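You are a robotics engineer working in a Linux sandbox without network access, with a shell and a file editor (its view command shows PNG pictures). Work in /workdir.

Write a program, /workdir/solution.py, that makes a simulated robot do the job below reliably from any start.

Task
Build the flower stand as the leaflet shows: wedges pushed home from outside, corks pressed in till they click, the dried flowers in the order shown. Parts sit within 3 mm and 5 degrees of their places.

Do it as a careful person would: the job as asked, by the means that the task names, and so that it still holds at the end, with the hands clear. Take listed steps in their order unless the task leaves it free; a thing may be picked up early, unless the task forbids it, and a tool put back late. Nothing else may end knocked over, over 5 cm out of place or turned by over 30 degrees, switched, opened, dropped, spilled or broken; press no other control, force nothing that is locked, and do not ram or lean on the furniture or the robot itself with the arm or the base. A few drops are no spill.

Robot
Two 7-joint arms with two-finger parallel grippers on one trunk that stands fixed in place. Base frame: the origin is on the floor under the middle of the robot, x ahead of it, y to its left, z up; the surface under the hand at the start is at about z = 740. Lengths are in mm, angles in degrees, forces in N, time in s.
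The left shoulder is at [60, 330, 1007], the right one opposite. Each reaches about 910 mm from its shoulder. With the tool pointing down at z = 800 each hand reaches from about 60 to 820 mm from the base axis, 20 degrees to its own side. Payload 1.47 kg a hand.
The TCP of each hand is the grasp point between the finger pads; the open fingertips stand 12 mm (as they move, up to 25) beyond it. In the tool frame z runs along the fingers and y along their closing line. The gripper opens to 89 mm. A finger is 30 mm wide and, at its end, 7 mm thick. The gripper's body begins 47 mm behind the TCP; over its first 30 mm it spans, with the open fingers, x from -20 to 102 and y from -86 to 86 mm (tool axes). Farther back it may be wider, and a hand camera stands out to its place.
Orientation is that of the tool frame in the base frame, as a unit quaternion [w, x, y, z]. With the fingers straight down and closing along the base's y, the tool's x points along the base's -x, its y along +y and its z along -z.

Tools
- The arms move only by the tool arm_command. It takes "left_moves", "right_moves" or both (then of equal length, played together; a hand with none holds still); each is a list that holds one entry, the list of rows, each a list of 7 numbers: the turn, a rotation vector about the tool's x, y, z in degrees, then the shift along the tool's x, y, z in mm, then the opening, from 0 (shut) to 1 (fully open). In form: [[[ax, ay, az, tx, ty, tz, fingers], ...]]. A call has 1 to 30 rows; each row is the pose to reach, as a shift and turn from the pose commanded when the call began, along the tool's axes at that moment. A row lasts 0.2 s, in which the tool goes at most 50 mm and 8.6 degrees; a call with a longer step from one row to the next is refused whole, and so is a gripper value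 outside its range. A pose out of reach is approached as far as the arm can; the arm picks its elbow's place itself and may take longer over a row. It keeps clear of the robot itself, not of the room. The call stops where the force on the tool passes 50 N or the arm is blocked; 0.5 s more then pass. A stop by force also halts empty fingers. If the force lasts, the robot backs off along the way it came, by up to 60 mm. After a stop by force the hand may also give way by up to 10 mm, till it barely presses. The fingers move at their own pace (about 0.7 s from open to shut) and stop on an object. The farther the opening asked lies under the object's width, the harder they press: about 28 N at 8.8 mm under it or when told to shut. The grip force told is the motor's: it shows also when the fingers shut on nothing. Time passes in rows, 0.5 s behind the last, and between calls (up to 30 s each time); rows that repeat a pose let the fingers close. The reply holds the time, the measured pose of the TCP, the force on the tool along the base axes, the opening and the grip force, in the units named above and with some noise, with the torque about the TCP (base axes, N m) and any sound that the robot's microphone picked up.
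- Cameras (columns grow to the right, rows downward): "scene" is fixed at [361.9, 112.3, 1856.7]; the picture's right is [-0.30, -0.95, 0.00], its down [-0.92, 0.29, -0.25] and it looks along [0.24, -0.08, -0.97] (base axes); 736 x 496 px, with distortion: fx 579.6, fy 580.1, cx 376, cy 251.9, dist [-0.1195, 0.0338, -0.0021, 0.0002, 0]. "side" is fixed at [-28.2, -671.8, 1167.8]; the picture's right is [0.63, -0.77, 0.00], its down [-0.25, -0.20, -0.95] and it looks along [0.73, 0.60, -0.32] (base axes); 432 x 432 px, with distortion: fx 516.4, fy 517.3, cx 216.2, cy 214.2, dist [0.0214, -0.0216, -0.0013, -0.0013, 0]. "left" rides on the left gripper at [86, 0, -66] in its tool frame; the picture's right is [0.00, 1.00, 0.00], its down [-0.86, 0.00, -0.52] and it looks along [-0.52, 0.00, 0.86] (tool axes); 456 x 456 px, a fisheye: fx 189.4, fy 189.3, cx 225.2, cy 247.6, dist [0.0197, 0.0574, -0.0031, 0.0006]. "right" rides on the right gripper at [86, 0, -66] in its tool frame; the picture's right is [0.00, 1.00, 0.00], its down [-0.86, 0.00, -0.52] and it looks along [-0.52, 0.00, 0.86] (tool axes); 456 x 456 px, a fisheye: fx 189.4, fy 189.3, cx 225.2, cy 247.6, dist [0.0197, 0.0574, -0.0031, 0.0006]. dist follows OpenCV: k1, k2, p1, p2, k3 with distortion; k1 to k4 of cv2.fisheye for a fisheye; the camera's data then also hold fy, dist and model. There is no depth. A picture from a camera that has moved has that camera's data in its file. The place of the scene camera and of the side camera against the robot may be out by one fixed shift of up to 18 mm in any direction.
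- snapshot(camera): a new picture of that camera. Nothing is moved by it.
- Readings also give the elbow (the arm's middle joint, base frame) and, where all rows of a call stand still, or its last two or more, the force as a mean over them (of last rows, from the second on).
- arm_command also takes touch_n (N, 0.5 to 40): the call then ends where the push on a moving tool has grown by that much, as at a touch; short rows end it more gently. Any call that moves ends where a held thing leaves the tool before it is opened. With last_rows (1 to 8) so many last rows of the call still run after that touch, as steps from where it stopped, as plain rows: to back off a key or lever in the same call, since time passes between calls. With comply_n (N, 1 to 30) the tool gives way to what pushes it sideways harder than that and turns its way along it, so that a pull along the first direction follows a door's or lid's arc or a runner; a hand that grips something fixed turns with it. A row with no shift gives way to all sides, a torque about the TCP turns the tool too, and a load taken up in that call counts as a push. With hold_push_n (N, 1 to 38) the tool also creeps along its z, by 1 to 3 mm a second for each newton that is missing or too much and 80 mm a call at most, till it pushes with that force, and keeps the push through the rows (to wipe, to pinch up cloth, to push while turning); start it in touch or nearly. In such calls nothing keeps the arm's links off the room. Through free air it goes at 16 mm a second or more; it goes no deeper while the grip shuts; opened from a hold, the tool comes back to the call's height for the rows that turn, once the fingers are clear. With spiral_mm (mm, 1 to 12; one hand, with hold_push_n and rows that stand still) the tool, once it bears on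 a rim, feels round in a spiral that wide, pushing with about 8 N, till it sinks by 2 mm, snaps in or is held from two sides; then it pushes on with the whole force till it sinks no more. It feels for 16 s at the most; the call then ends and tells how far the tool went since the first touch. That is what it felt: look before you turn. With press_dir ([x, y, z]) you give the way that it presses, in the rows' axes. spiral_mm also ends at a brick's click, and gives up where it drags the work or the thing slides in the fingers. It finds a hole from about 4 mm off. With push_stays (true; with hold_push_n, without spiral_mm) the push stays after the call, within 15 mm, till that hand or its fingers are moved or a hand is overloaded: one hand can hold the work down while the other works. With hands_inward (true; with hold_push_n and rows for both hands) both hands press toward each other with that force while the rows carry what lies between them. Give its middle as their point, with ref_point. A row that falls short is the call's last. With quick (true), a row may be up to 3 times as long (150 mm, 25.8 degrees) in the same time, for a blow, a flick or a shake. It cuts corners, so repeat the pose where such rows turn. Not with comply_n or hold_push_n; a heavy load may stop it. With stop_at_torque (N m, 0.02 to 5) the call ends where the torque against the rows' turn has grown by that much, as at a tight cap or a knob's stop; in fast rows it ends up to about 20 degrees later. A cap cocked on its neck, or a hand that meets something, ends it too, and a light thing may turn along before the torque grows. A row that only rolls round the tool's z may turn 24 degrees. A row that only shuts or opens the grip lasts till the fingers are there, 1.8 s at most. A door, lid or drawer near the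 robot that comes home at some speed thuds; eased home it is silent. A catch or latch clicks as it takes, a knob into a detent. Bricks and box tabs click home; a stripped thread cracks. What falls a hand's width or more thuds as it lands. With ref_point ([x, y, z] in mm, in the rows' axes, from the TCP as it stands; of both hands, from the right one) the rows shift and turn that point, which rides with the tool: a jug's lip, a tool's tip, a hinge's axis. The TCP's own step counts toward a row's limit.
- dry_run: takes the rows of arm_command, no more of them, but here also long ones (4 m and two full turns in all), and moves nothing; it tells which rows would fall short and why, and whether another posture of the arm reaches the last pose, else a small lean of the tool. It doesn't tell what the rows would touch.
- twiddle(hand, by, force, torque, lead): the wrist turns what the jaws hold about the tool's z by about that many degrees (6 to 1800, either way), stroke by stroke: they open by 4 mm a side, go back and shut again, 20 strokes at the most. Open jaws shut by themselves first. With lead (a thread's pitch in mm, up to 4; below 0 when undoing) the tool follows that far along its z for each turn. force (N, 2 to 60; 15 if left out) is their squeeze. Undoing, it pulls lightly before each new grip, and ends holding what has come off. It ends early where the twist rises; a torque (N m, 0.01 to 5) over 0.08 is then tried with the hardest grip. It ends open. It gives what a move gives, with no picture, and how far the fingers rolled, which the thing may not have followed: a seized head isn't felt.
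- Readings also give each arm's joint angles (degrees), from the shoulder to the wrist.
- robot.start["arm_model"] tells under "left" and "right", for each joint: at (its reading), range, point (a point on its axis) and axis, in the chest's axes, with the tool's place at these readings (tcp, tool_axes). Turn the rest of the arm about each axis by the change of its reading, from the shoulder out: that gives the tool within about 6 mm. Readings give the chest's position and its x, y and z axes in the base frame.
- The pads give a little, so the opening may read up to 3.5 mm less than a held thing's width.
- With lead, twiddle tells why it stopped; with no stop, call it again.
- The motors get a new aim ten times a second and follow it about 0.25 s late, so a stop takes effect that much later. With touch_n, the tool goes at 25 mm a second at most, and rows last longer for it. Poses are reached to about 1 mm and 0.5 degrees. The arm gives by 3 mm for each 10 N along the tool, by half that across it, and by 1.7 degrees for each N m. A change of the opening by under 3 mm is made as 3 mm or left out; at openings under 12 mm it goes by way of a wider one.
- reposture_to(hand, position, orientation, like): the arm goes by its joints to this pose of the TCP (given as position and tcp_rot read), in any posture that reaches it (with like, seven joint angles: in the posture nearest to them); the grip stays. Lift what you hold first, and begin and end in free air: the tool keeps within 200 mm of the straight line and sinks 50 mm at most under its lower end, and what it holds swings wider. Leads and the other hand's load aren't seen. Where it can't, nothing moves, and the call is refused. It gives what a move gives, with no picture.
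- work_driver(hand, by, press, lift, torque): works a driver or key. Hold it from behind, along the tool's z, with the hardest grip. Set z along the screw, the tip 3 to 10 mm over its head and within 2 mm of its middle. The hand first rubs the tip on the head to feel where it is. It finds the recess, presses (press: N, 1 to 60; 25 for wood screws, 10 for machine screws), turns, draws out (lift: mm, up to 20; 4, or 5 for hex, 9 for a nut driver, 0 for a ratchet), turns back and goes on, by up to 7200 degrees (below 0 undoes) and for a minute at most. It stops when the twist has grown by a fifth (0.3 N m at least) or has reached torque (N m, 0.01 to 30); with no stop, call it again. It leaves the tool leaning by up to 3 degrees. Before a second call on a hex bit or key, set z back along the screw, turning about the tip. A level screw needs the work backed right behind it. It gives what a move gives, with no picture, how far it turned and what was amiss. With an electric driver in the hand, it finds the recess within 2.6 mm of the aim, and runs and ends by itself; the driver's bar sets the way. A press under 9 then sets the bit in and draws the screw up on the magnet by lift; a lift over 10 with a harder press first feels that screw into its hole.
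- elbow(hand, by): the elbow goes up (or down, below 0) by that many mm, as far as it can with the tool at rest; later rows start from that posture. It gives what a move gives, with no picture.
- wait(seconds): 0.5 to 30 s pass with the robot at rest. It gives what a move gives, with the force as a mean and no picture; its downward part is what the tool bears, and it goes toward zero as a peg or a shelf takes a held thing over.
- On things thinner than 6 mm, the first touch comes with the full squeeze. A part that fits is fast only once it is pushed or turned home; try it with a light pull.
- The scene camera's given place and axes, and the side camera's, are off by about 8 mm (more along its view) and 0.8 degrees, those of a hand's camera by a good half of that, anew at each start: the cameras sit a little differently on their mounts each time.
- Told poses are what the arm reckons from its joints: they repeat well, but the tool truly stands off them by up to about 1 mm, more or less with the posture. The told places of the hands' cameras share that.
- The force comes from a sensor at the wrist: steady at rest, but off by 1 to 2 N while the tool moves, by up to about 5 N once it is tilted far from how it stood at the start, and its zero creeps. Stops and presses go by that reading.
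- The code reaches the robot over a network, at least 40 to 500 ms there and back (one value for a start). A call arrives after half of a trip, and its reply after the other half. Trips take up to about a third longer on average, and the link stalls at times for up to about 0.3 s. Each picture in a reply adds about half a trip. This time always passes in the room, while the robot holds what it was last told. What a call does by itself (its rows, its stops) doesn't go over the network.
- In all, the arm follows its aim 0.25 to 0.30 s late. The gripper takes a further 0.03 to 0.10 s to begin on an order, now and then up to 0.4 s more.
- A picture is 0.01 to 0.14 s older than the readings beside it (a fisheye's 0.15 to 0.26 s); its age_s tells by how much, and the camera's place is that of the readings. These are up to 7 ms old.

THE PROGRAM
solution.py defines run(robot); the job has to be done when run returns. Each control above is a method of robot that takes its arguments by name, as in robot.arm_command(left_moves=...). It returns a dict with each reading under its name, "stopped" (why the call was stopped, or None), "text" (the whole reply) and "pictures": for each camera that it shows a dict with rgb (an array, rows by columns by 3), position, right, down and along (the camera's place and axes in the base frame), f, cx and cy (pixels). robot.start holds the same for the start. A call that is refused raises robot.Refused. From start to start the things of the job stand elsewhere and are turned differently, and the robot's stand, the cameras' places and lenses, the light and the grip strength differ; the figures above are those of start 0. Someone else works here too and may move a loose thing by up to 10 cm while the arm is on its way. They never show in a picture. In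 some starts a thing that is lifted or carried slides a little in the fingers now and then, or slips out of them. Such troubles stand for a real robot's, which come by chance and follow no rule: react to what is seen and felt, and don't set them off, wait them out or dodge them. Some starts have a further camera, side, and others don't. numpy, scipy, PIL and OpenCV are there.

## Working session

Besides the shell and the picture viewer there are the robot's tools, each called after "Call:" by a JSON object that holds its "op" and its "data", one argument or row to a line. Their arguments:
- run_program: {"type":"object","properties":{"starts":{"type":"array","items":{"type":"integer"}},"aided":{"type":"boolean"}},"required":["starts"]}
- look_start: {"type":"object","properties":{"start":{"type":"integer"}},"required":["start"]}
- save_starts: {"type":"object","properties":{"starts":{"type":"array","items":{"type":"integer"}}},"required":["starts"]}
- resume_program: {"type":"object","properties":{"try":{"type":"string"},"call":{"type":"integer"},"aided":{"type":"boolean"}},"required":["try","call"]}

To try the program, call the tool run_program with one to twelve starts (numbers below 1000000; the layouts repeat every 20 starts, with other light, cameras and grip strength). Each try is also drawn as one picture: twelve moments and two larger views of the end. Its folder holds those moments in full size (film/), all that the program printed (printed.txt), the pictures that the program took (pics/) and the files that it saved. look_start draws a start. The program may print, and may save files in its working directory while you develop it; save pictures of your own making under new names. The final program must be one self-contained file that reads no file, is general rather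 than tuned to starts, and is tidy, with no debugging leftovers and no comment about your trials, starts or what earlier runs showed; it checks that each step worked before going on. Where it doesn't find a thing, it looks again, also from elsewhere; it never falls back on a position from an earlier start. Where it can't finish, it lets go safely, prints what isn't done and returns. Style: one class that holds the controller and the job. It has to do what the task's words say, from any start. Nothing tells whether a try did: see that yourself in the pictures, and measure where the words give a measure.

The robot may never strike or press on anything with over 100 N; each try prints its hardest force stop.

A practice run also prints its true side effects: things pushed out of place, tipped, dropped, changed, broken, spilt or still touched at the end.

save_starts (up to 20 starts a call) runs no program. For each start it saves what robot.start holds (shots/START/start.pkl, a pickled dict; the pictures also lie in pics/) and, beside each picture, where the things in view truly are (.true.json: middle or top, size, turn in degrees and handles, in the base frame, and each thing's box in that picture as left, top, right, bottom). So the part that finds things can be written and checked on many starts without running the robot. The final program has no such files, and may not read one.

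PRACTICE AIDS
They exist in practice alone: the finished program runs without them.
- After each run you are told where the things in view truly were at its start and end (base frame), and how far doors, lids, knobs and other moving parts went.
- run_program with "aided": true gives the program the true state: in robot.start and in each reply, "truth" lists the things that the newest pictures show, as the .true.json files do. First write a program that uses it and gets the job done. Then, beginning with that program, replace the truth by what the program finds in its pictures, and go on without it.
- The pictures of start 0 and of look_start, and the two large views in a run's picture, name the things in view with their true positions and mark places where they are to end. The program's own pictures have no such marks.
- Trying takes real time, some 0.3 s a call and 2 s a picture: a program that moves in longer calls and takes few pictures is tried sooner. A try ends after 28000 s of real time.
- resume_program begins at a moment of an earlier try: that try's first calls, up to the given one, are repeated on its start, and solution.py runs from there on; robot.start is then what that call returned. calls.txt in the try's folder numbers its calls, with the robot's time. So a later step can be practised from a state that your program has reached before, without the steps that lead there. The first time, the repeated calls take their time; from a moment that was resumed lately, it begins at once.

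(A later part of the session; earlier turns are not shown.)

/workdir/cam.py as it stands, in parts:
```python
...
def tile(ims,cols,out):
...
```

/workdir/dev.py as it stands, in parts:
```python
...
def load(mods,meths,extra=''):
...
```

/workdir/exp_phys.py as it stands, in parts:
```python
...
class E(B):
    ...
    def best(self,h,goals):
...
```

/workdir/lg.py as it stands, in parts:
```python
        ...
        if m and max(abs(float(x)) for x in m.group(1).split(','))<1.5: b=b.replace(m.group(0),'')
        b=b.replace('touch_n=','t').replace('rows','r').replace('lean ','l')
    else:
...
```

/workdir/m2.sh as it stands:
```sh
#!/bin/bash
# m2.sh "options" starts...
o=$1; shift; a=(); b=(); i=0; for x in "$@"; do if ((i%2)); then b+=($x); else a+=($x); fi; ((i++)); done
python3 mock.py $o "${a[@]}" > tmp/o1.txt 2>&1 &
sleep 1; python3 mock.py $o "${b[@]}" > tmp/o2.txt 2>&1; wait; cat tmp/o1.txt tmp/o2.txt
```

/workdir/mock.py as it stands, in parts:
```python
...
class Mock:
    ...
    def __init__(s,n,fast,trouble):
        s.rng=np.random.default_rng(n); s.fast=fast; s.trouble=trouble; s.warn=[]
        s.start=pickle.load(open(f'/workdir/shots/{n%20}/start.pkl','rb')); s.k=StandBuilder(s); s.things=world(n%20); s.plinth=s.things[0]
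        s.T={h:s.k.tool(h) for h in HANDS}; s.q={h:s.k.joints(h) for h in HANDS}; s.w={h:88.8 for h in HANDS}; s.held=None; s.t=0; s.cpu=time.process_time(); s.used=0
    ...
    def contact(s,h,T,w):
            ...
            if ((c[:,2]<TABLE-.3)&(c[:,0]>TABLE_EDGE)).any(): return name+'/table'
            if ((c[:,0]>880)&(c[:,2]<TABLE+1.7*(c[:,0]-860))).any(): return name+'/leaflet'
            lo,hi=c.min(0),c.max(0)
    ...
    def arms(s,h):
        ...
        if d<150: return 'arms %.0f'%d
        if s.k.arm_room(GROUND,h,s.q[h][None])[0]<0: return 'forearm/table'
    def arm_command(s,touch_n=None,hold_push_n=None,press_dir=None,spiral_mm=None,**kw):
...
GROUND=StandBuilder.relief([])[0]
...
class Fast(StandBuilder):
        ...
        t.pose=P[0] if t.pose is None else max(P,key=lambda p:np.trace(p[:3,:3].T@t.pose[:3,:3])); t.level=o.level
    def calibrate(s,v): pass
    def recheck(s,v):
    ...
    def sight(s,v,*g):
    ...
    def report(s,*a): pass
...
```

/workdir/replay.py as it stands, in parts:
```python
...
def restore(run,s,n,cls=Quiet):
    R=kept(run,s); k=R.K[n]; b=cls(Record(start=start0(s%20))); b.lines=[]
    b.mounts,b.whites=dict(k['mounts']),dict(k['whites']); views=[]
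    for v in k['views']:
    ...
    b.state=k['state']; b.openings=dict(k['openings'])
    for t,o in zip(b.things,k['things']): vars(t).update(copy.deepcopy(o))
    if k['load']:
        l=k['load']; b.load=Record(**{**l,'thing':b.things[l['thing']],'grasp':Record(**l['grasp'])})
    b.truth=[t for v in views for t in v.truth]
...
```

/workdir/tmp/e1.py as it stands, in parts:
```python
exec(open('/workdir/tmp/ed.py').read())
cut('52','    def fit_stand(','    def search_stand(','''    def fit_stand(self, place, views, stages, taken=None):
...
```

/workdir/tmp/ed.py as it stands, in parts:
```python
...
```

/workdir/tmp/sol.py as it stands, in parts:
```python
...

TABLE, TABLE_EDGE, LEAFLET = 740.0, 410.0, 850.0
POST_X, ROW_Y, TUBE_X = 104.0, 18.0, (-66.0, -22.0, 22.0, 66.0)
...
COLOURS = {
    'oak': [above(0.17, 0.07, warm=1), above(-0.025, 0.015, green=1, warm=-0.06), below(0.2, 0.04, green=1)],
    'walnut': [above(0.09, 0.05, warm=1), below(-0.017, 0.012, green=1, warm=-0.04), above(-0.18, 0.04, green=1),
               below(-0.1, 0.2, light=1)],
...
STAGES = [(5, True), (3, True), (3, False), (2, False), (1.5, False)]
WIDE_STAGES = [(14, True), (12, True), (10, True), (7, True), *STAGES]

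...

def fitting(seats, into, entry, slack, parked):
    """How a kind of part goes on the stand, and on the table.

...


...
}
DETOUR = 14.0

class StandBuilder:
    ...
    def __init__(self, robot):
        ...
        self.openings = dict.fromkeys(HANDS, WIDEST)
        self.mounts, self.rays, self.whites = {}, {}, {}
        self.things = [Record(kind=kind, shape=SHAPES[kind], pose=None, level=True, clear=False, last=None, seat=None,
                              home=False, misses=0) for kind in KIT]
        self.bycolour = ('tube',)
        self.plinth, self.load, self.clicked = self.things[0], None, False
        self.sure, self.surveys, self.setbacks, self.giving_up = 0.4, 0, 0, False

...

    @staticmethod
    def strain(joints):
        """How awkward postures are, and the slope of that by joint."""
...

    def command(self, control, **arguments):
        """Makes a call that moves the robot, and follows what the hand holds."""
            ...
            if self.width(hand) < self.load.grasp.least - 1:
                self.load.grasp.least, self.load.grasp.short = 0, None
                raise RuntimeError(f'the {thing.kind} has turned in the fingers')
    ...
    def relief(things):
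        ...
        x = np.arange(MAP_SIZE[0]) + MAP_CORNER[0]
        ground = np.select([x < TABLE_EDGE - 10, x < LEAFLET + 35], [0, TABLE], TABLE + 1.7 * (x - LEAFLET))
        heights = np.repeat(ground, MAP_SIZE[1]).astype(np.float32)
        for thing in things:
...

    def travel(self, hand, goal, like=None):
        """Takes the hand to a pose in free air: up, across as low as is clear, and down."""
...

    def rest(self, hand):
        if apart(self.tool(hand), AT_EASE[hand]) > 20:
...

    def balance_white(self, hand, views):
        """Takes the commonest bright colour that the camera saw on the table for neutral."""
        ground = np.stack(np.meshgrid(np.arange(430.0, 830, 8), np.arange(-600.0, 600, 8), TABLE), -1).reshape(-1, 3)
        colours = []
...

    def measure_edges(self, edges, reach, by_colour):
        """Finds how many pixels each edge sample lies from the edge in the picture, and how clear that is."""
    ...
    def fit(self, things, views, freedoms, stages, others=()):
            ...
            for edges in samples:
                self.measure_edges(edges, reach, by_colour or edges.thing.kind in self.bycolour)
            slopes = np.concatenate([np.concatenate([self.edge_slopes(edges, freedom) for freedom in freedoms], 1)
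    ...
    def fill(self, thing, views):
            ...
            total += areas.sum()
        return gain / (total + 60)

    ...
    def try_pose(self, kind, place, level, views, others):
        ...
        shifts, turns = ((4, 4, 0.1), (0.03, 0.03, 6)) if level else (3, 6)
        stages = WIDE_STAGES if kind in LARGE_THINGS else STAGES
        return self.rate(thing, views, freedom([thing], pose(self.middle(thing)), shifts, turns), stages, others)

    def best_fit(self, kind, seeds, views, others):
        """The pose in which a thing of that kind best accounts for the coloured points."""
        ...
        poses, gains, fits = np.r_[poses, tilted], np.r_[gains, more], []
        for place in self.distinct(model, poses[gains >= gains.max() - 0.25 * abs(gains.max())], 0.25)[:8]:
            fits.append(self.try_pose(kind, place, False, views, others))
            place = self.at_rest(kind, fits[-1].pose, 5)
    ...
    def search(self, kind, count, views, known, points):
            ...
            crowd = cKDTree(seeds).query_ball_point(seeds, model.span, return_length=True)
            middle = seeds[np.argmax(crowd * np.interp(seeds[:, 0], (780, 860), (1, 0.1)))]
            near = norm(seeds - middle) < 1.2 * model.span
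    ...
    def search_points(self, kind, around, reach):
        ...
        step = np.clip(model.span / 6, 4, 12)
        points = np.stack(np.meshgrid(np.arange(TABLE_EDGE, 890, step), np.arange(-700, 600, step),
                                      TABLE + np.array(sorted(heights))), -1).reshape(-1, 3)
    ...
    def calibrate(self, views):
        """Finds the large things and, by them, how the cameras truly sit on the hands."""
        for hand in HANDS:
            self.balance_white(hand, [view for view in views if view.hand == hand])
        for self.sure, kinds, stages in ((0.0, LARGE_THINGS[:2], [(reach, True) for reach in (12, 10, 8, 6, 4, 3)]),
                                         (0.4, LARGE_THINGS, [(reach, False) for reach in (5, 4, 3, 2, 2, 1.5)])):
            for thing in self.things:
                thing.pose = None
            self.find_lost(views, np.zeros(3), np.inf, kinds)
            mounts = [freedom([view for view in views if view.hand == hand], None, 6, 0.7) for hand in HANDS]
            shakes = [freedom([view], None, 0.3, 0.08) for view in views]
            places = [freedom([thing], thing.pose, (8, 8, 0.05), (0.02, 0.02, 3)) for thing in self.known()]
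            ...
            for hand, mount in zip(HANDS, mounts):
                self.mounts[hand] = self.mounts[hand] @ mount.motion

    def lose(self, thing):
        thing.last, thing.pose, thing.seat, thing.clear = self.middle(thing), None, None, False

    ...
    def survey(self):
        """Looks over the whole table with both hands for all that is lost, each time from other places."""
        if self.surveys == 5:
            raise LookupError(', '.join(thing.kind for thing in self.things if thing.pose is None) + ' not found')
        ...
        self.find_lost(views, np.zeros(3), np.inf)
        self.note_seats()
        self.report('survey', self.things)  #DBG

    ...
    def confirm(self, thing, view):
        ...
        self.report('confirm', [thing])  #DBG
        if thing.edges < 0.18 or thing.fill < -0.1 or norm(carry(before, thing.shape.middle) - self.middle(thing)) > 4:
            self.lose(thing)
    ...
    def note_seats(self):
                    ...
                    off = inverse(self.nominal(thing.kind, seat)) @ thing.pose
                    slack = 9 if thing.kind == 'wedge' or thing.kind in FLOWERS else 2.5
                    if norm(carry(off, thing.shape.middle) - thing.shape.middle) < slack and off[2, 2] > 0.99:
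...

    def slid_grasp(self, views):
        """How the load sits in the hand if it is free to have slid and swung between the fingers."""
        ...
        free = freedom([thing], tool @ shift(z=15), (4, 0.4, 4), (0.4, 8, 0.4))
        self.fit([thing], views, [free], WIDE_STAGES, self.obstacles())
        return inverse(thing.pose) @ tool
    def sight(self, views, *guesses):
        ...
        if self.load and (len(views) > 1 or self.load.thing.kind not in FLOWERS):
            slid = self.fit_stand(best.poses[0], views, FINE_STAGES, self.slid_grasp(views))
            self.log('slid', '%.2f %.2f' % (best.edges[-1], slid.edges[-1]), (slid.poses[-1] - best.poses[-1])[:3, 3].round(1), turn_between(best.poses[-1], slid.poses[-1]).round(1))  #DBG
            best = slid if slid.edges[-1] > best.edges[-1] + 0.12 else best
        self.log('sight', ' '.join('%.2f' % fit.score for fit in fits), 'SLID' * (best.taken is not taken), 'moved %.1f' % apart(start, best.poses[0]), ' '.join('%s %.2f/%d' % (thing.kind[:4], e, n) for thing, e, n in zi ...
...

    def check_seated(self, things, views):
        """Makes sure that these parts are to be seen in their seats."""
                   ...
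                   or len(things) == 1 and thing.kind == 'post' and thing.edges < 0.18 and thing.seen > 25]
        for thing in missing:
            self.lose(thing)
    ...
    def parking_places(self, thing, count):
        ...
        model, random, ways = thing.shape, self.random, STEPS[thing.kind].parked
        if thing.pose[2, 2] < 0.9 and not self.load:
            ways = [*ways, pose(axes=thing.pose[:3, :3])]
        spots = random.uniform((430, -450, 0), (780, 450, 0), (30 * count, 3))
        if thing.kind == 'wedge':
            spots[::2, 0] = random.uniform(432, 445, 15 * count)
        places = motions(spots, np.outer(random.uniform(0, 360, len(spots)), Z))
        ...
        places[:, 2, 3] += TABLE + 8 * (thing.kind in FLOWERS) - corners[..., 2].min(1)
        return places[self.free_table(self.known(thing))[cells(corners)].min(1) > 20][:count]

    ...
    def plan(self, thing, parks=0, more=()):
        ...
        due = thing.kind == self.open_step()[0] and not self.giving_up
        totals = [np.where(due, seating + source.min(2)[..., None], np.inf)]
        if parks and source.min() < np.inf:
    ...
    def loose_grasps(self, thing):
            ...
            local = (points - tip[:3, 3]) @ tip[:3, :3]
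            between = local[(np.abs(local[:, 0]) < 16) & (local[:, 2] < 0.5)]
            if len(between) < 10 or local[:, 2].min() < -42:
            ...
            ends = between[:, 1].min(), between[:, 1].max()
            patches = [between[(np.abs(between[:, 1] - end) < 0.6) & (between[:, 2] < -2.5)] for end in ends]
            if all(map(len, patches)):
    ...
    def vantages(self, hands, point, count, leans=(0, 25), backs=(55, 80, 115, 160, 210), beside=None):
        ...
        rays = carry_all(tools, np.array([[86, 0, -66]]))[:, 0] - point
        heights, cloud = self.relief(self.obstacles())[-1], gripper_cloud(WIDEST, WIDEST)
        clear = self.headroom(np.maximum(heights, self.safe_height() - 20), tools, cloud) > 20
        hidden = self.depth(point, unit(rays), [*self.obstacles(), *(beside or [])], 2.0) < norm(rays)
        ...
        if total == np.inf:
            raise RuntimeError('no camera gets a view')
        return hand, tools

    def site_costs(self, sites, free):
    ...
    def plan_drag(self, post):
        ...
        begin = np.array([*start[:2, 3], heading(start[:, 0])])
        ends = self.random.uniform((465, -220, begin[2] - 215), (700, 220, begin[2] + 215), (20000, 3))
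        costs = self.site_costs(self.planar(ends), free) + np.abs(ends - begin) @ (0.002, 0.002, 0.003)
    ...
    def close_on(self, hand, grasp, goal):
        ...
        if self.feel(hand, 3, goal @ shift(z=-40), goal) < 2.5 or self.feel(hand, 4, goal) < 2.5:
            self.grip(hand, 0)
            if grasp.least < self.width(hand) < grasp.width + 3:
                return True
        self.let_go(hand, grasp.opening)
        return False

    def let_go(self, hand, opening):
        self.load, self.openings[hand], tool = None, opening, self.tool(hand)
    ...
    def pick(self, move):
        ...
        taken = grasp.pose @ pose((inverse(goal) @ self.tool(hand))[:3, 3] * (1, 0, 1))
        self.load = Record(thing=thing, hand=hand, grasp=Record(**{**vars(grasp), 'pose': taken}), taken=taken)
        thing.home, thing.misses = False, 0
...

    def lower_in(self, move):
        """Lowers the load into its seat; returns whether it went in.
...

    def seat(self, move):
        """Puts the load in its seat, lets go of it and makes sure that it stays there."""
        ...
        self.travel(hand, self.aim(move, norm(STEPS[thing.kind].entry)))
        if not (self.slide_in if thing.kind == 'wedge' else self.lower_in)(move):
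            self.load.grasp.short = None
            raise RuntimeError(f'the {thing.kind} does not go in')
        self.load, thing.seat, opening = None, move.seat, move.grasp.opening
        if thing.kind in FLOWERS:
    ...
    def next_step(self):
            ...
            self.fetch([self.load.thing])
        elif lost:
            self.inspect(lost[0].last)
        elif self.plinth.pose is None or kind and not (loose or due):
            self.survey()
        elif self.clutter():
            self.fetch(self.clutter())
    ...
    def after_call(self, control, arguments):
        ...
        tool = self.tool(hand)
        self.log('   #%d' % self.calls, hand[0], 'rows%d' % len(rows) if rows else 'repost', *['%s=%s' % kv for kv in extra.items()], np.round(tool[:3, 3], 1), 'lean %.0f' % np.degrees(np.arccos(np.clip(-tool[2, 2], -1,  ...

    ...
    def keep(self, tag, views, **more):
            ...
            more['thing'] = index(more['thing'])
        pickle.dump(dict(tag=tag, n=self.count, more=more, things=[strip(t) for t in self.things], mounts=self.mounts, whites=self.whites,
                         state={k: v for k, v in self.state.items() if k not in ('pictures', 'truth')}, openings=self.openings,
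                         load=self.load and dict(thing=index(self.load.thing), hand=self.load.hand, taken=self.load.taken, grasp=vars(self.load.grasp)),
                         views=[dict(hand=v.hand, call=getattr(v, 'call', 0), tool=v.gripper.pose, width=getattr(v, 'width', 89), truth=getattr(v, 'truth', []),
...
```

View /workdir/tmp/o.png

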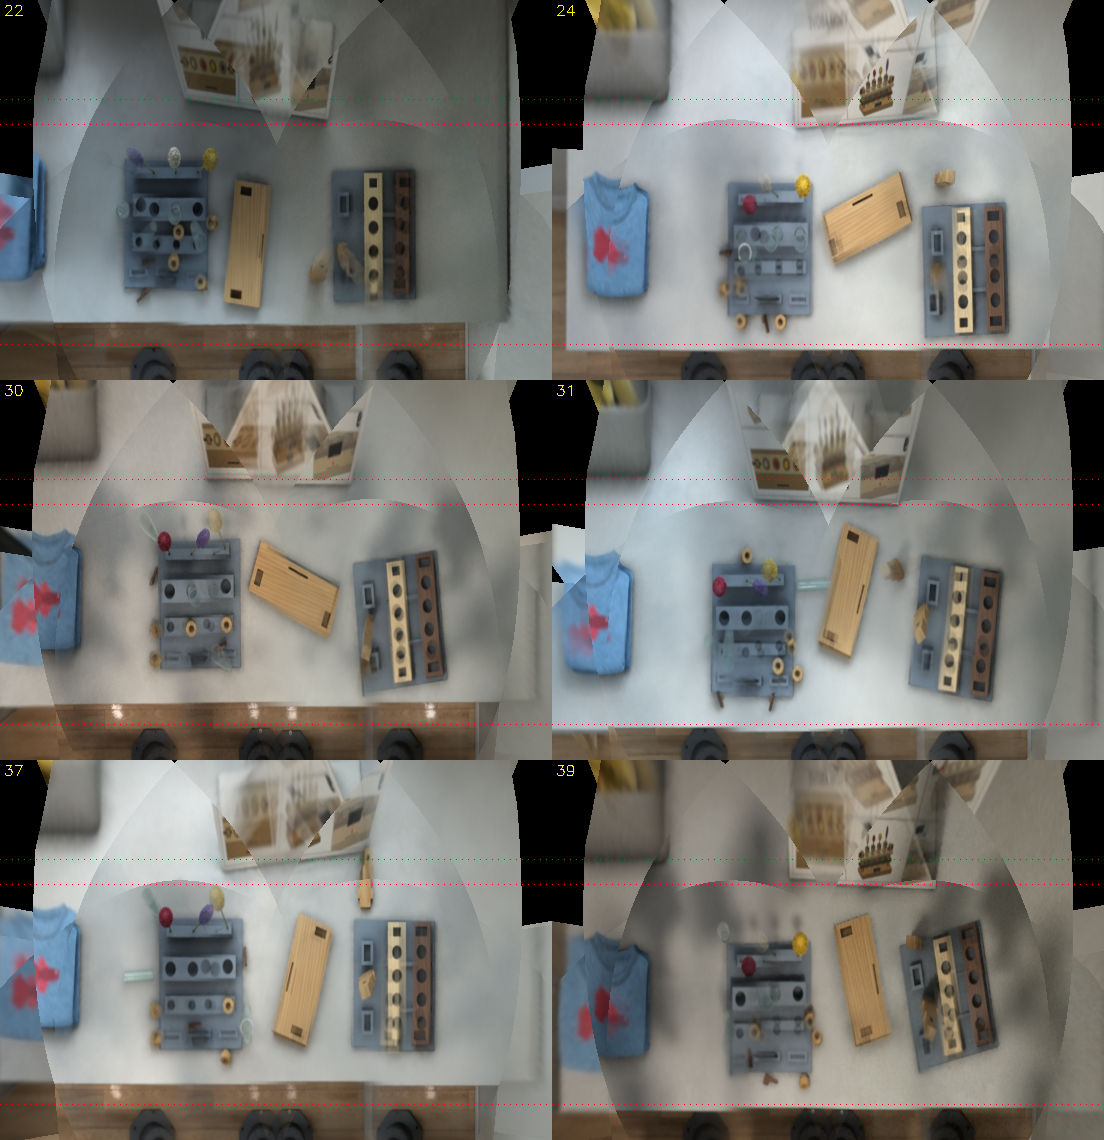

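```bash
cd /workdir; grep -n "TABLE_EDGE\|LEAFLET\|relief(\[\])" -r src mock.py dev.py | cut -c1-170; cat > tmp/fix1.py <<'E'
exec(open('/workdir/tmp/ed.py').read())
# edge
sub('12','TABLE, TABLE_EDGE, LEAFLET = 740.0, 410.0, 850.0','TABLE, EDGE_TO_LEAFLET = 740.0, 450.0')
sub('25',"        self.bycolour = ('tube',)\n","")
sub('25',"self.mounts, self.rays, self.whites = {}, {}, {}","self.mounts, self.rays, self.whites, self.edge = {}, {}, {}, 0.0")
sub('25',"last=None, seat=None,\n                              home=False","last=None, was=None,\n                              seat=None, home=False")
cut('32','    @staticmethod\n    def relief','        heights = np.repeat','''    def relief(self, things):
        """Height maps of the table, the leaflet and these things; each has them wider by a further margin."""
        x, leaflet = np.arange(MAP_SIZE[0]) + MAP_CORNER[0], max(self.edge, 400) + EDGE_TO_LEAFLET
        ground = np.select([x < self.edge - 3, x < leaflet + 35], [0, TABLE], TABLE + 1.7 * (x - leaflet))
''')
sub('40','''    def balance_white(self, hand, views):''','''    def find_edge(self, views):
        """Measures how far ahead the table begins: there the views show a step in shade all along."""
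        ahead = np.arange(300.0, 560)
        ground = np.stack(np.meshgrid(ahead, np.arange(-500.0, 500, 10), TABLE), -1)[:, :, 0]
        steps = counts = 0
        for view in views:
            pixels = self.project(view, ground)
            seen = self.in_picture(view, pixels) & (pixels[..., 1] < 290) & (norm(ground - view.pose[:3, 3]) < 450)
            shades, seen = cv2.remap(view.shades, pixels, None, cv2.INTER_LINEAR), seen[:, 8:] & seen[:, :-8]
            steps += (np.minimum(norm(shades[:, 8:] - shades[:, :-8]), 0.15) * seen).sum(0)
            counts += seen.sum(0)
        self.edge = ahead[4 + np.argmax(np.convolve(steps / (counts + 20), np.hanning(15), 'same'))]

    def balance_white(self, hand, views):''')
sub('40',"ground = np.stack(np.meshgrid(np.arange(430.0, 830, 8), np.arange(-600.0, 600, 8), TABLE), -1).reshape(-1, 3)",
 "ground = np.meshgrid(self.edge + np.arange(30, 430, 8), np.arange(-600.0, 600, 8), TABLE)\n        ground = np.stack(ground, -1).reshape(-1, 3)")
sub('45',"< TABLE_EDGE","< self.edge + 10")
sub('45',"np.interp(seeds[:, 0], (780, 860), (1, 0.1))","np.interp(seeds[:, 0] - self.edge, (380, 460), (1, 0.1))")
sub('50',"np.arange(TABLE_EDGE, 890, step), np.arange(-700, 600, step)","self.edge + np.arange(10, 480, step), np.arange(-700, 600, step)")
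sub('50','''        for hand in HANDS:
            self.balance_white''','''        self.find_edge(views)
        for hand in HANDS:
            self.balance_white''')
sub('50',"                self.mounts[hand] = self.mounts[hand] @ mount.motion\n","                self.mounts[hand] = self.mounts[hand] @ mount.motion\n            self.find_edge(views)\n")
sub('55',"spots = random.uniform((430, -450, 0), (780, 450, 0), (30 * count, 3))","spots = random.uniform((self.edge + 50, -450, 0), (790, 450, 0), (30 * count, 3))")
sub('55',"random.uniform(432, 445, 15 * count)","self.edge + random.uniform(30, 44, 15 * count)")
sub('55',"        return places[self.free_table(self.known(thing))[cells(corners)].min(1) > 20][:count]",
"        room = np.minimum(self.free_table(self.known(thing))[cells(corners)], 520 - np.abs(corners[..., 1]))\n        return places[room.min(1) > 20][:count]")
sub('55',"self.random.uniform((465, -220, begin[2] - 215), (700, 220, begin[2] + 215), (20000, 3))","self.random.uniform((self.edge + 60, -220, begin[2] - 215), (720, 220, begin[2] + 215), (20000, 3))")
# 1, 2
sub('14',"below(0.2, 0.04, green=1)],\n    'slate'","below(0.2, 0.04, green=1),\n              above(-0.34, 0.05, warm=1)],\n    'slate'")
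sub('14',"WIDE_STAGES =","COLOUR_STAGES = [(reach, True) for reach, _ in STAGES]\nSHADE_STAGES = [(8, False), (6, False), *FINE_STAGES]\nWIDE_STAGES =")
sub('40',"by_colour or edges.thing.kind in self.bycolour","by_colour")
sub('45',"stages = WIDE_STAGES if kind in LARGE_THINGS else STAGES","stages = WIDE_STAGES if kind in LARGE_THINGS else COLOUR_STAGES if kind == 'tube' else STAGES")
sub('52',"def slid_grasp(self, views):","def slid_grasp(self, views, stages):")
sub('52',"self.fit([thing], views, [free], WIDE_STAGES, self.obstacles())","self.fit([thing], views, [free], stages, self.obstacles())")
sub('52',"            slid = self.fit_stand(best.poses[0], views, FINE_STAGES, self.slid_grasp(views))\n",
"""            slid = max((self.fit_stand(best.poses[0], views, FINE_STAGES, self.slid_grasp(views, stages))
                        for stages in (WIDE_STAGES, SHADE_STAGES)), key=lambda fit: fit.edges[-1])
""")
sub('52',"best = slid if slid.edges[-1] > best.edges[-1] + 0.12 else best","best = slid if slid.edges[-1] > best.edges[-1] + 0.2 and slid.seen[-1] > 15 else best")
sub('52',"        if thing.edges < 0.18 or thing.fill < -0.1 or norm(carry(before, thing.shape.middle) - self.middle(thing)) > 4:",
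"        doubtful = thing.edges < (0.3 if thing.fill < -0.1 else 0.18)\n        if doubtful or norm(carry(before, thing.shape.middle) - self.middle(thing)) > 4:")
# 3
sub('40',"return gain / (total + 60)","return gain / (total + norm(normals).sum() / 27)")
sub('52',"        thing.last, thing.pose, thing.seat, thing.clear = self.middle(thing), None, None, False",
"        thing.last, thing.was = self.middle(thing), thing.pose\n        thing.pose, thing.seat, thing.clear = None, None, False")
sub('52',"        self.note_seats()\n        self.report('survey'","""        for thing in self.things:
            if thing.pose is None and 'tray' in thing.kind:
                thing.pose = thing.was
        self.note_seats()
        self.report('survey'""")
sub('52',"if self.surveys == 5:","if self.surveys == 6:")
sub('60',"""        elif lost:
            self.inspect(lost[0].last)
        elif self.plinth.pose is None or kind and not (loose or due):
            self.survey()
""","""        elif self.plinth.pose is None or any(thing.kind in FLAT_THINGS for thing in lost):
            self.survey()
        elif lost:
            self.inspect(lost[0].last)
        elif kind and not (loose or due):
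            self.survey()
""")
# 5
sub('52',"slack = 9 if thing.kind == 'wedge' or thing.kind in FLOWERS else 2.5","slack = 9 if thing.kind in ('wedge', 'tube', *FLOWERS) else 4.5")
cut('52','    def check_seated','        for thing in missing:','''    def is_missing(self, thing, views, closely):
        """Whether the views speak against a part being in its seat; glass is too faint there to tell."""
        fill = self.fill(thing, views)
        if thing.kind == 'tube' or not closely:
            return thing.kind != 'tube' and fill < -0.45 and thing.edges < 0.2
        return (fill < (-0.1 if thing.edges < 0.3 else -0.45)
                or thing.kind == 'post' and thing.edges < 0.18 and thing.seen > 25)

    def check_seated(self, things, views):
        """Makes sure that these parts are to be seen in their seats."""
        self.sight(views)
        self.log('check', ' '.join('%s %.2f/%.2f' % (thing.kind[:4], thing.edges, self.fill(thing, views)) for thing in things))  #DBG
        missing = [thing for thing in things if self.is_missing(thing, views, len(things) == 1)]
''')
# 8
sub('55',"between = local[(np.abs(local[:, 0]) < 16) & (local[:, 2] < 0.5)]","between = local[(np.abs(local[:, 0]) < 17) & (local[:, 2] < 0.5)]")
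sub('55',"            patches = [between[(np.abs(between[:, 1] - end) < 0.6) & (between[:, 2] < -2.5)] for end in ends]",
"            on_pads = between[(np.abs(between[:, 0]) < 11) & (between[:, 2] < -2.5)]\n            patches = [on_pads[np.abs(on_pads[:, 1] - end) < 0.6] for end in ends]")
# 10
sub('55',"gripper_cloud(WIDEST, WIDEST)\n        clear","gripper_cloud(WIDEST, 0)\n        clear")
sub('55',"            raise RuntimeError('no camera gets a view')\n","            raise RuntimeError('no camera gets a view')\n        self.openings[hand] = WIDEST\n")
# 7
sub('60',"""            self.grip(hand, 0)
        width = self.width(hand)
""","""            self.grip(hand, 0)
            for _ in range(3):
                if self.width(hand) > 31.5:
                    self.grip(hand, self.width(hand) + 6)
                    self.grip(hand, 0)
        width = self.width(hand)
""")
E
python3 tmp/fix1.py
cat > tmp/edge3.py <<'E'
from replay import *
for s in starts(8):
    b,views,k=restore(8,s,1); b.find_edge(views); print(s,b.edge,end='; ')
print()
E={}
for l in range(20):
    b=Quiet(Record(start=start0(l))); v=[b.take_view(h,b.state['pictures'][h]) for h in HANDS]; b.find_edge(v); print(l,b.edge,end='; ')
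E
./py tmp/edge3.py
```

```text
src/50_world.py:24:        points = np.stack(np.meshgrid(np.arange(TABLE_EDGE, 890, step), np.arange(-700, 600, step),
src/12_kit.py:5:TABLE, TABLE_EDGE, LEAFLET = 740.0, 410.0, 850.0
src/45_find.py:10:            beyond = eye[0] + to_table * rays[:, 0] < TABLE_EDGE
src/32_move.py:63:        ground = np.select([x < TABLE_EDGE - 10, x < LEAFLET + 35], [0, TABLE], TABLE + 1.7 * (x - LEAFLET))
mock.py:60:        c=s.T[h]@s.true[h]; e=c[:3,3]; R=s.rays[h]@c[:3,:3].T.astype(np.float32); D=(TABLE-e[2])/np.minimum(R[:,2],-1e-3); off=e[0]+D*R[:,0]<TABLE_EDGE
mock.py:120:            if ((c[:,2]<TABLE-.3)&(c[:,0]>TABLE_EDGE)).any(): return name+'/table'
mock.py:241:GROUND=StandBuilder.relief([])[0]
22 451.0; 24 400.0; 25 399.0; 26 401.0; 28 400.0; 30 453.0; 31 401.0; 32 405.0; 33 399.0; 37 452.0; 39 400.0; 120 401.0; 
0 397.0; 1 398.0; 2 447.0; 3 391.0; 4 399.0; 5 393.0; 6 396.0; 7 304.0; 8 396.0; 9 396.0; 10 445.0; 11 395.0; 12 304.0; 13 403.0; 14 389.0; 15 397.0; 16 397.0; 17 313.0; 18 396.0; 19 397.0; 
```

```bash
cd /workdir; cat > tmp/fix2.py <<'E'
exec(open('/workdir/tmp/ed.py').read())
cut('17','def fitting(','DETOUR =','''def fitting(seats, into, entry, slack, parked, tries):
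    """How a kind of part goes on the stand, and on the table.

    That is: its seats in the plinth's frame, the kind of part that takes it, from where it comes to its seat, the
    shifts and turns that it can make there, the ways in which it may be put down for a new grasp, and by what steps
    it is tried farther aside when it doesn't go in.
    """
    return Record(seats=seats, into=into, entry=np.array(entry, float), slack=slack, parked=parked,
                  asides=tries * np.array([0, 0, 1, -1, 2, -2]))


STEPS = {
    'post': fitting([shift(x, ROW_Y, 6) for x in (-POST_X, POST_X)], 'plinth', 26 * Z, (0.2, (0.5, 0.5, 0.7)),
                    [pose(), turn(Y, 90)], 0.7),
    'dark rail': fitting([shift(0, ROW_Y, 42)], 'plinth', 82 * Z, (0.4, 0.15), [pose()], 0.65),
    'pale rail': fitting([shift(0, ROW_Y, 80)], 'plinth', 44 * Z, (0.5, 0.15), [pose()], 0.65),
    'wedge': fitting([shift(0, ROW_Y, 90.3) @ turn(Z, angle) @ shift(POST_X + 8) for angle in (0, 180)], 'post',
                     (34, 0, 2.1), ((3, 0.3, 0.5), 1.5), [turn(X, 8), turn(X, -8), pose(), *ON_FACE], 0.7),
    'tube': fitting([shift(x, ROW_Y, 22) for x in TUBE_X], 'pale rail', 78 * Z, (0.3, 0.3), [turn(Y, 90), pose()], 3),
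    'cork': fitting([shift(x, ROW_Y, 114) for x in TUBE_X], 'tube', 19 * Z, (0.6, 1.0), [pose(), turn(Y, 90)], 1.5),
    **{flower: fitting([shift(x, ROW_Y, 25)], 'cork', 112 * Z, ((1.5, 1.5, 1), (2.5, 2.5, 0.1)), [turn(Y, 85)], 5)
       for flower, x in zip(FLOWERS, TUBE_X)},
    'sign': fitting([shift(0, -38, 12)], 'plinth', 19 * Z, (0.5, (2, 0.2, 0.5)), [pose(), *ON_FACE], 0.8),
}
''')
cut('60','    def lower_in','    def seat(','''    def lower_in(self, move, attempt, aside):
        """Lowers the load into its seat; returns whether it went in, or else lifts it off the rim.

        A rail that lands on one post swings in the fingers under a light push, so it is first dipped a little only.
        """
        hand, kind, short = move.hand, move.thing.kind, move.grasp.short
        start, aside = norm(STEPS[kind].entry), aside * unit(np.cross(self.tool(hand)[:3, 1], Z))
        above, dipped, goal = (moved(self.aim(move, height), aside) for height in (start - 7, start - 16, short or -3))
        self.go(hand, above, pace=5)
        unloaded, left = self.force(hand)[2], np.inf
        if 'rail' not in kind or self.feel(hand, 4, dipped) < 2.5 and self.force(hand)[2] < unloaded + 1.3:
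            left = self.feel(hand, 3 if kind in FLOWERS else 5, goal)
            if left > 6 and kind not in FLOWERS:
                left = self.feel(hand, 7, goal)
            if left > 7.5 and attempt and kind == 'post':
                self.push_down(hand, 7, spiral_mm=3)
                self.go(hand, moved(self.tool(hand), 3.5 * Z))
                left = self.tool(hand)[2, 3] - goal[2, 3]
        self.log('lowered', move.thing.kind, 'left %.1f' % left, aside.round(1))  #DBG
        if left < (15 if kind == 'tube' else 7.5):
            return True
        self.go(hand, moved(self.tool(hand), (above[2, 3] + 7 - self.tool(hand)[2, 3]) * Z), pace=15)
        return False

    def slide_in(self, move, attempt, aside):
        """Slides a wedge into its post; returns whether it went in, or else draws it back.

        The stand yields before a wedge that misses, so it is the camera that tells.
        """
        hand, wedge = move.hand, move.thing
        self.go(hand, self.aim(move, 27, aside), pace=5)
        self.feel(hand, 5, self.aim(move, 26, aside), self.aim(move, move.grasp.short, aside))
        way = self.seat_pose('wedge', move.seat)[:3, 0]
        self.sight([self.look(hand)], moved(self.plinth.pose, -12 * way))
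        out = (wedge.pose - self.seat_pose('wedge', move.seat))[:3, 3] @ way
        self.log('wedge out %.1f' % out, aside)  #DBG
        if out > 14:
            self.go(hand, moved(self.tool(hand), (34 - out) * (way + Z / 16)), pace=10)
        return out <= 14

''')
sub('60',"""        if not (self.slide_in if thing.kind == 'wedge' else self.lower_in)(move):
            self.load.grasp.short = None
            raise RuntimeError(f'the {thing.kind} does not go in')
""","""        for attempt, aside in enumerate(STEPS[thing.kind].asides):
            self.line_up(move)
            if (self.slide_in if thing.kind == 'wedge' else self.lower_in)(move, attempt, aside):
                break
        else:
            self.load.handicap += 30
            raise RuntimeError(f'the {thing.kind} does not go in')
""")
sub('60',"'pose': taken}), taken=taken)","'pose': taken}), taken=taken,\n                           handicap=0)")
sub('32',"self.load.grasp.least, self.load.grasp.short = 0, None","self.load.grasp.least, self.load.handicap = 0, 60")
sub('55',"        totals = [np.where(due, seating + source.min(2)[..., None], np.inf)]",
"        totals = [np.where(due, seating + source.min(2)[..., None] + (self.load.handicap if self.load else 0), np.inf)]")
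sub('55',"        if thing.pose[2, 2] < 0.9 and not self.load:","        if thing.pose[2, 2] < 0.9 and not self.load or self.giving_up:")
sub('32',"    def command(self","    def force(self, hand):\n        return np.array(self.state[hand + '_wrist_force'])\n\n    def command(self")
cut('32','    def travel(','    def rest(','''    def swing_room(self, start, end, cloud):
        """How far the cloud is sure to stay above things when the arm goes by its joints, which stray from the line."""
        reach = norm(cloud[cloud[:, 2] > -30]).max()
        line = np.linspace(start[:2, 3], end[:2, 3], 15)
        tops = [carry(thing.pose, thing.shape.corners)[:, 2].max() for thing in self.obstacles()
                if norm(line - self.middle(thing)[:2]).min() < 200 + reach + thing.shape.span]
        return min(start[2, 3], end[2, 3]) - 50 - reach - max([self.safe_height(), *tops])

    def route(self, hand, goal, by_rows):
        """The way to a pose: up, across as low as is clear, and down; by rows if no joint has to swing far."""
        (joints,), (strain,) = self.postures(hand, [goal])
        if np.isinf(strain):
            raise RuntimeError('a pose is out of reach')
        ups, leaving = self.ascent(hand, self.tool(hand), self.joints(hand))
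        downs, coming = self.ascent(hand, goal, joints)
        heights, cloud, routes = self.relief(self.obstacles())[-1], self.bulk(hand), []
        lowest = [carry_all(poses, cloud)[..., 2].min(1) for poses in (ups, downs)]
        for level in self.safe_height() + np.arange(0, 400, 15):
            up, down = (min(np.searchsorted(low, level), len(low) - 1) for low in lowest)
            postures, change = np.linspace(leaving[up], coming[down], 41), np.abs(coming[down] - leaving[up])
            across = self.tool_poses(hand, postures)
            across[:, :3, 3] += np.linspace((ups[up] - across[0])[:3, 3], (downs[down] - across[-1])[:3, 3], 41)
            room = min(self.headroom(heights, across, cloud).min(), self.arm_room(heights, hand, postures).min() + 10)
            plain = by_rows and postures[:, 5].min() > 15 and change[2] < 25 and change[4] < 70 and abs(joints[6]) < 160
            lacking = 0 if plain else min(0, self.swing_room(ups[up], downs[down], cloud))
            routes.append(Record(room=room, score=min(room, 15) + lacking / 20, plain=plain, up=ups[:up + 1],
                                 across=across, down=downs[down::-1], like=coming[down],
                                 postures=np.r_[postures, coming[:down]]))
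            if routes[-1].score == 15:
                break
        return max(routes, key=lambda route: route.score)

    def follow(self, hand, *goals):
        """Goes by rows through free air; returns whether the hand got there, and backs off if it met something."""
        if not goals or self.go(hand, *goals) < 4:
            return True
        if 'force' in (self.state['stopped'] or '') or norm(self.force(hand)) > 8:
            self.go(hand, moved(self.tool(hand), 40 * Z), pace=15)
            raise RuntimeError('the hand met something on its way')
        return False

    def travel(self, hand, goal, by_rows=True):
        """Takes the hand to a pose in free air."""
        route = self.route(hand, goal, by_rows)
        if goal is not AT_EASE[hand]:
            if route.room < 0:
                self.rest(hand)
                raise RuntimeError('there is no clear way')
            if self.nearness(hand, route.postures).min() < ARMS_APART:
                self.rest(other_hand(hand))
        up, across, down = map(thin_out, (route.up, route.across, route.down))
        if route.plain:
            if not self.follow(hand, *up, route.up[-1], *across, route.down[0], *down, goal):
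                self.travel(hand, goal, False)
            return
        self.follow(hand, *up)
        self.command(self.robot.reposture_to, hand=hand, position=route.down[0][:3, 3].tolist(),
                     orientation=np.roll(Rotation.from_matrix(route.down[0][:3, :3]).as_quat(), 1).tolist(),
                     like=route.like.tolist())
        if apart(self.tool(hand), route.down[0]) > 5 or not self.follow(hand, *down):
            raise RuntimeError('the hand did not get there')

''')
# priors and the stalk
sub('45',"""        for place in self.distinct(model, poses[gains >= gains.max() - 0.25 * abs(gains.max())], 0.25)[:8]:
""","""        places = list(self.distinct(model, poses[gains >= gains.max() - 0.25 * abs(gains.max())], 0.25)[:8])
        places += [thing.was for thing in self.of_kind(kind) if thing.pose is None and thing.was is not None
                   and norm(seeds - thing.last).min() < model.span]
        if kind in FLOWERS:
            places.append(self.along_stalk(model, places[0], views))
        for place in places:
""")
sub('45',"    def best_fit(",'''    def along_stalk(self, model, place, views):
        """The pose of a flower that lies with its head there, and its stalk where the views show a thin line."""
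        head = (model.neck + model.radius) / 2 * Z
        poses = motions(np.tile(carry(place, head), (240, 1)), np.outer(np.arange(0, 360, 1.5), Z))
        poses = poses @ model.rests[1] @ pose(-head)
        line = carry_all(poses, np.outer(np.linspace(5, model.neck - 5, 25), Z))
        beside, ridges = 5 * poses[:, None, :3, 1], 0
        for view in views:
            left, middle, right = (cv2.remap(view.shades, self.project(view, line + side * beside), None,
                                             cv2.INTER_LINEAR) for side in (-1, 0, 1))
            ridges += np.clip(dot(middle - left, middle - right), 0, 0.005).sum(1)
        return poses[np.argmax(ridges)]

    def best_fit(''')
sub('80',"'F', s[hand + '_wrist_force'],","'F', s[hand + '_wrist_force'], 'T', s.get(hand + '_wrist_torque'),")
sub('80',"mounts=self.mounts, whites","edge=self.edge, mounts=self.mounts, whites")
sub('80',"grasp=vars(self.load.grasp))","grasp=vars(self.load.grasp), handicap=self.load.handicap)")
sub('/workdir/replay.py',"b.mounts,b.whites=dict(k['mounts']),dict(k['whites']); views=[]","b.mounts,b.whites=dict(k['mounts']),dict(k['whites']); views=[]; b.edge=k.get('edge') or (452. if s%20 in (2,10,17) else 400.)")
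sub('/workdir/replay.py',"vars(t).update(copy.deepcopy(o))","vars(t).update(copy.deepcopy(o))")
sub('/workdir/replay.py',"b.load=Record(**{**l,","b.load=Record(**{'handicap':0,**l,")
sub('/workdir/mock.py',"TABLE_EDGE","s.edge",0)
sub('/workdir/mock.py',"s.k=StandBuilder(s);","s.k=StandBuilder(s); s.k.edge=s.edge=452. if n%20 in (2,10,17) else 400.; s.ground=s.k.relief([])[0];")
sub('/workdir/mock.py',"arm_room(GROUND,","arm_room(s.ground,")
sub('/workdir/mock.py',"GROUND=StandBuilder.relief([])[0]\n","")
sub('/workdir/mock.py',"((c[:,0]>880)&(c[:,2]<TABLE+1.7*(c[:,0]-860)))","((c[:,0]>s.edge+480)&(c[:,2]<TABLE+1.7*(c[:,0]-s.edge-460)))")
sub('/workdir/mock.py',"def calibrate(s,v): pass","def calibrate(s,v): s.edge=s.robot.edge")
sub('/workdir/lg.py',"        b=b.replace('touch_n=','t')","        m=re.search(r' T \\[([^\\]]*)\\]',b)\n        if m and 'T' not in sys.argv[5:]: b=b.replace(m.group(0),'')\n        b=b.replace('touch_n=','t')")
E
python3 tmp/fix2.py; time ./m2.sh fast $(seq 0 19)
```

```text
The flower stand is built.
== 0: sim 908s cpu 34 real 44 calls 390 missing [] parks 1
    
    
The flower stand is built.
== 2: sim 727s cpu 22 real 30 calls 336 missing [] parks 0
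    97 fell short left [ 602. -130.  911.] [40. 66.  1. 27. -1. 87. 55.]
    
The flower stand is built.
== 4: sim 803s cpu 26 real 34 calls 355 missing [] parks 1
    
    
The flower stand is built.
== 6: sim 988s cpu 43 real 53 calls 412 missing [] parks 4
    
    
The flower stand is built.
== 8: sim 887s cpu 35 real 44 calls 391 missing [] parks 3
    
    
The flower stand is built.
== 10: sim 819s cpu 25 real 34 calls 364 missing [] parks 1
    293 HIT load/table [ 478. -377.  776.]
    
The flower stand is built.
== 12: sim 1439s cpu 79 real 93 calls 549 missing [] parks 8
    654 HIT (reposture) arms 150 | 655 HIT arms 148 | 1394 joint leap [65.  1. 65.  0.  1.  6.  2.]
    
The flower stand is built.
== 14: sim 851s cpu 27 real 36 calls 375 missing [] parks 0
    
    
The flower stand is built.
== 16: sim 990s cpu 37 real 48 calls 422 missing [] parks 3
    322 HIT load/table [ 412. -181.  761.] | 712 HIT load/table [ 635. -451.  779.]
    
The flower stand is built.
== 18: sim 913s cpu 32 real 41 calls 402 missing [] parks 1
    
    
The flower stand is built.
== 1: sim 1113s cpu 55 real 66 calls 455 missing [] parks 4
    635 OPEN HIT gripper/tube | 635 HIT gripper/tube [426.  44. 761.]
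    
The flower stand is built.
== 3: sim 940s cpu 26 real 34 calls 397 missing [] parks 1
    345 HIT load/table [ 416. -207.  771.] | 877 joint leap [65.  1. 64.  0.  2.  6.  2.] | 906 joint leap [46.  4. 46.  1.  1.  6.  1.]
    
The flower stand is built.
== 5: sim 1133s cpu 48 real 59 calls 471 missing [] parks 5
    369 dropped billy button 14 | 662 HIT load/table [ 594. -392.  822.]
    
The flower stand is built.
== 7: sim 1089s cpu 42 real 52 calls 448 missing [] parks 3
    
    
The flower stand is built.
== 9: sim 1321s cpu 65 real 78 calls 520 missing [] parks 7
    360 HIT (reposture) arms 147 | 361 HIT arms 145
    
The flower stand is built.
== 11: sim 953s cpu 37 real 47 calls 414 missing [] parks 2
    317 HIT load/post [472. 180. 863.] | 317 dropped wedge 91
    318.3 the wedge is not in its seat
The flower stand is built.
== 13: sim 1035s cpu 60 real 71 calls 426 missing [] parks 3
    531 HIT load/table [ 461. -129.  822.] | 979 joint leap [43.  6. 38.  3. 23.  7. 21.] | 987 joint leap [88.  0. 84.  2. 20.  6. 18.] | 990 fell short right [552. -67. 935.] [ 15.   1.   9. 134.   9.  16. 168.]
    
The flower stand is built.
== 15: sim 1058s cpu 45 real 55 calls 443 missing [] parks 5
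    
    320.5 there is no clear way
The flower stand is built.
== 17: sim 931s cpu 34 real 44 calls 406 missing [] parks 1
    
    
The flower stand is built.
== 19: sim 874s cpu 28 real 38 calls 379 missing [] parks 1
    
    
real	9m4.924s
user	16m21.371s
sys	0m12.243s
```

```bash
cd /workdir; W=170 ./lg.py m 11 300 320; echo; W=170 ./lg.py m 15 300 325 j; cat > tmp/t1.py <<'E'
from replay import *
for s in (30,37,22):
    b,views,k=restore(8,s,1); b.things=Quiet(Record(start=start0(s%20))).things; b.plinth=b.things[0]
    b.calibrate(views); b.find_lost(views,np.zeros(3),np.inf); b.report('s',b.things)
    print(s,b.edge,re.sub(r'\([^)]*\) y-?\d+ t\d+L? ','',b.lines[-1]))
E
./py tmp/t1.py; grep -n "inspect.*\(billy\|laven\|globe\|bunny\)" runs/008_start26/log.txt | cut -c1-200; grep -n "keep.*inspect" runs/008_start26/log.txt | tr '\n' ' '
```

```text
301 #133 l r11 [435.5 266.5 831.9] l0 T None w 16.0
#134Ll 305 #135 l r13 t3 [435.7 266.5 772.3] l0 T None w 16.0
306 #136 l r1 [435.7 266.6 772.2] l0 T None w 6.0
308 #137 l r5 [435.5 266.7 817.6] l0 T None w 6.0
312 #138 l r16 [455.4 202.4 864.7] l0 T None w 6.0
#139Ll 314 #140 l r3 [460.1 196.4 864.1] l0 T None w 6.0
316 #141 l r5 t5 [472.1 180.3 863.] l0 T None w 6.0
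#142Ll  wedge out 6.8 0.0
 MOCK HIT load/post [472. 180. 863.]
 MOCK dropped wedge 91
318 #143 l r7 [471.9 180.5 923.] l0 T None w 16.0
#144Ll  check wedg 1.00/-1.00
 SETBACK the wedge is not in its seat

300 #122 r r17 [658.3 -203.5 1029.7] l1 J [1 30 18 68 -10 84 -4] T None w 46.0
304 #123 r r17 [668.2 15.4 825.5] l0 J [20 59 20 52 -19 71 -6] T None w 46.0
#124Lr 309 #125 r r14 t3 [668.3 15.6 764.9] l0 J [20 64 20 54 -20 65 -6] T None w 46.0
310 #126 r r1 [668.2 15.7 764.8] l0 J [20 64 20 54 -20 65 -6] T None w 38.0
312 #127 r r5 [668.4 15.4 809.5] l0 J [20 60 20 53 -19 69 -6] T None w 38.0
316 #128 r r18 [633.8 -246.2 1042.7] l7 J [-1 22 16 77 -13 83 -5] T None w 38.0
320 #129 r r17 [259.9 -480.1 1080.1] l0 J [-27 -45 -6 135 -4 90 4] T None w 38.0
 SETBACK there is no clear way
 PLAN wedge right seat None cost 25.7 grasp 68 [266. -484. 1058.] park [432. 289. 740.]
30 451.0   s plinth ERR[-0.2 0.2 -0.1 y0 t0] | pale rail ERR[0.4 -0.0 0.1 y-0 t0] | dark rail ERR[0.6 0.4 0.2 y-0 t0] | rail tray | parts tray | post ERR[-0.2 0.3 0.0 y-0 t-1] | post ERR[-0.1 -0.1 0.0 y-0 t0] | lavender ERR[-0.6 -0.9 -0.5 y0 t1] | billy button ERR[0.1 -1.2 0.2 y0 t1] | globe amaranth ERR[0.0 -1.3 -0.3 y0 t1] | bunny tail ERR[0.3 -1.1 -0.4 y0 t1] | tube ERR[-0.0 -1.1 0.0 y0 t0] | tube ERR[-0.1 0.2 0.0 y0 t0] | tube ERR[-0.4 -0.2 -0.0 y0 t0] | tube ERR[0.5 -0.2 -0.0 y0 t0] | cork | cork | cork | cork | wedge ERR[0.1 -0.4 0.0 y-1 t0] | wedge ERR[0.2 -0.2 0.0 y-0 t0] | sign ERR[-0.1 -0.3 -0.3 y-0 t0]
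37 451.0   s plinth ERR[0.5 0.9 -0.3 y0 t0] | pale rail ERR[0.6 1.4 -0.0 y-0 t0] | dark rail ERR[0.6 1.4 -0.1 y-0 t0] | rail tray | parts tray | post ERR[0.1 0.1 0.0 y0 t-0] | post ERR[0.5 1.0 0.0 y1 t0] | lavender ERR[-0.4 -0.2 -0.4 y0 t1] | billy button ERR[0.4 -0.2 0.3 y0 t1] | globe amaranth ERR[0.4 -0.6 -0.1 y0 t1] | bunny tail ERR[0.6 -0.3 -0.4 y0 t1] | tube ERR[-0.2 -0.4 0.5 y0 t0] | tube ERR[-0.4 -0.2 0.0 y0 t0] | tube ERR[0.3 -0.1 0.0 y0 t0] | tube ERR[0.7 0.1 -0.0 y0 t0] | cork | cork | cork | cork | wedge ERR[0.0 -0.0 0.0 y1 t0] | wedge ERR[-0.2 0.4 -0.0 y-0 t0] | sign ERR[0.0 0.5 -0.2 y-0 t0]
22 451.0   s plinth ERR[0.9 -0.2 -0.2 y-0 t0] | pale rail ERR[-0.0 0.1 0.0 y0 t0] | dark rail ERR[-0.1 0.2 -0.0 y-0 t0] | rail tray | parts tray | post ERR[0.7 -0.4 0.0 y0 t-1] | post ERR[-0.3 -0.4 0.0 y-1 t0] | lavender ERR[-0.5 -0.9 -0.5 y0 t1] | billy button ERR[0.4 -1.1 0.2 y0 t1] | globe amaranth ERR[0.3 -0.9 -0.2 y0 t1] | bunny tail ERR[-0.4 -1.1 -0.4 y0 t1] | tube ERR[0.3 0.9 0.0 y0 t0] | tube ERR[0.4 0.1 -0.0 y0 t0] | tube ERR[0.2 -0.2 0.0 y0 t0] | tube ERR[0.2 0.4 -0.0 y0 t0] | cork | cork | cork | cork | wedge ERR[-0.0 -0.1 -0.0 y-2 t0] | wedge ERR[0.2 0.1 -0.0 y0 t0] | sign ERR[0.2 0.2 -0.3 y-0 t0]
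290: 308.0   inspect globe amaranth (549.2 70.8 743.2) y-3 t84 ERR[-102.8 -57.2 -2.8 y0 t-2]
307: 326.0   inspect globe amaranth (554.4 59.8 745.2) y30 t85 ERR[-97.6 -68.2 -0.8 y0 t-1]
323: 338.4   inspect globe amaranth (652.5 129.8 747.7) y-162 t85L ERR[0.5 1.8 1.7 y0 t-1]
353: 383.1   inspect lavender (593.2 -497.1 743.9) y53 t88 ERR[-0.8 -2.1 -1.1 y0 t-0]
199: 171.3   keep 18 inspect 210: 195.6   keep 19 inspect 284: 308.0   keep 27 inspect 301: 326.0   keep 28 inspect 317: 338.4   keep 29 inspect 347: 383.1   keep 31 inspect 378: 437.0   keep 33 inspect 436: 506.6   keep 40 inspect 
```

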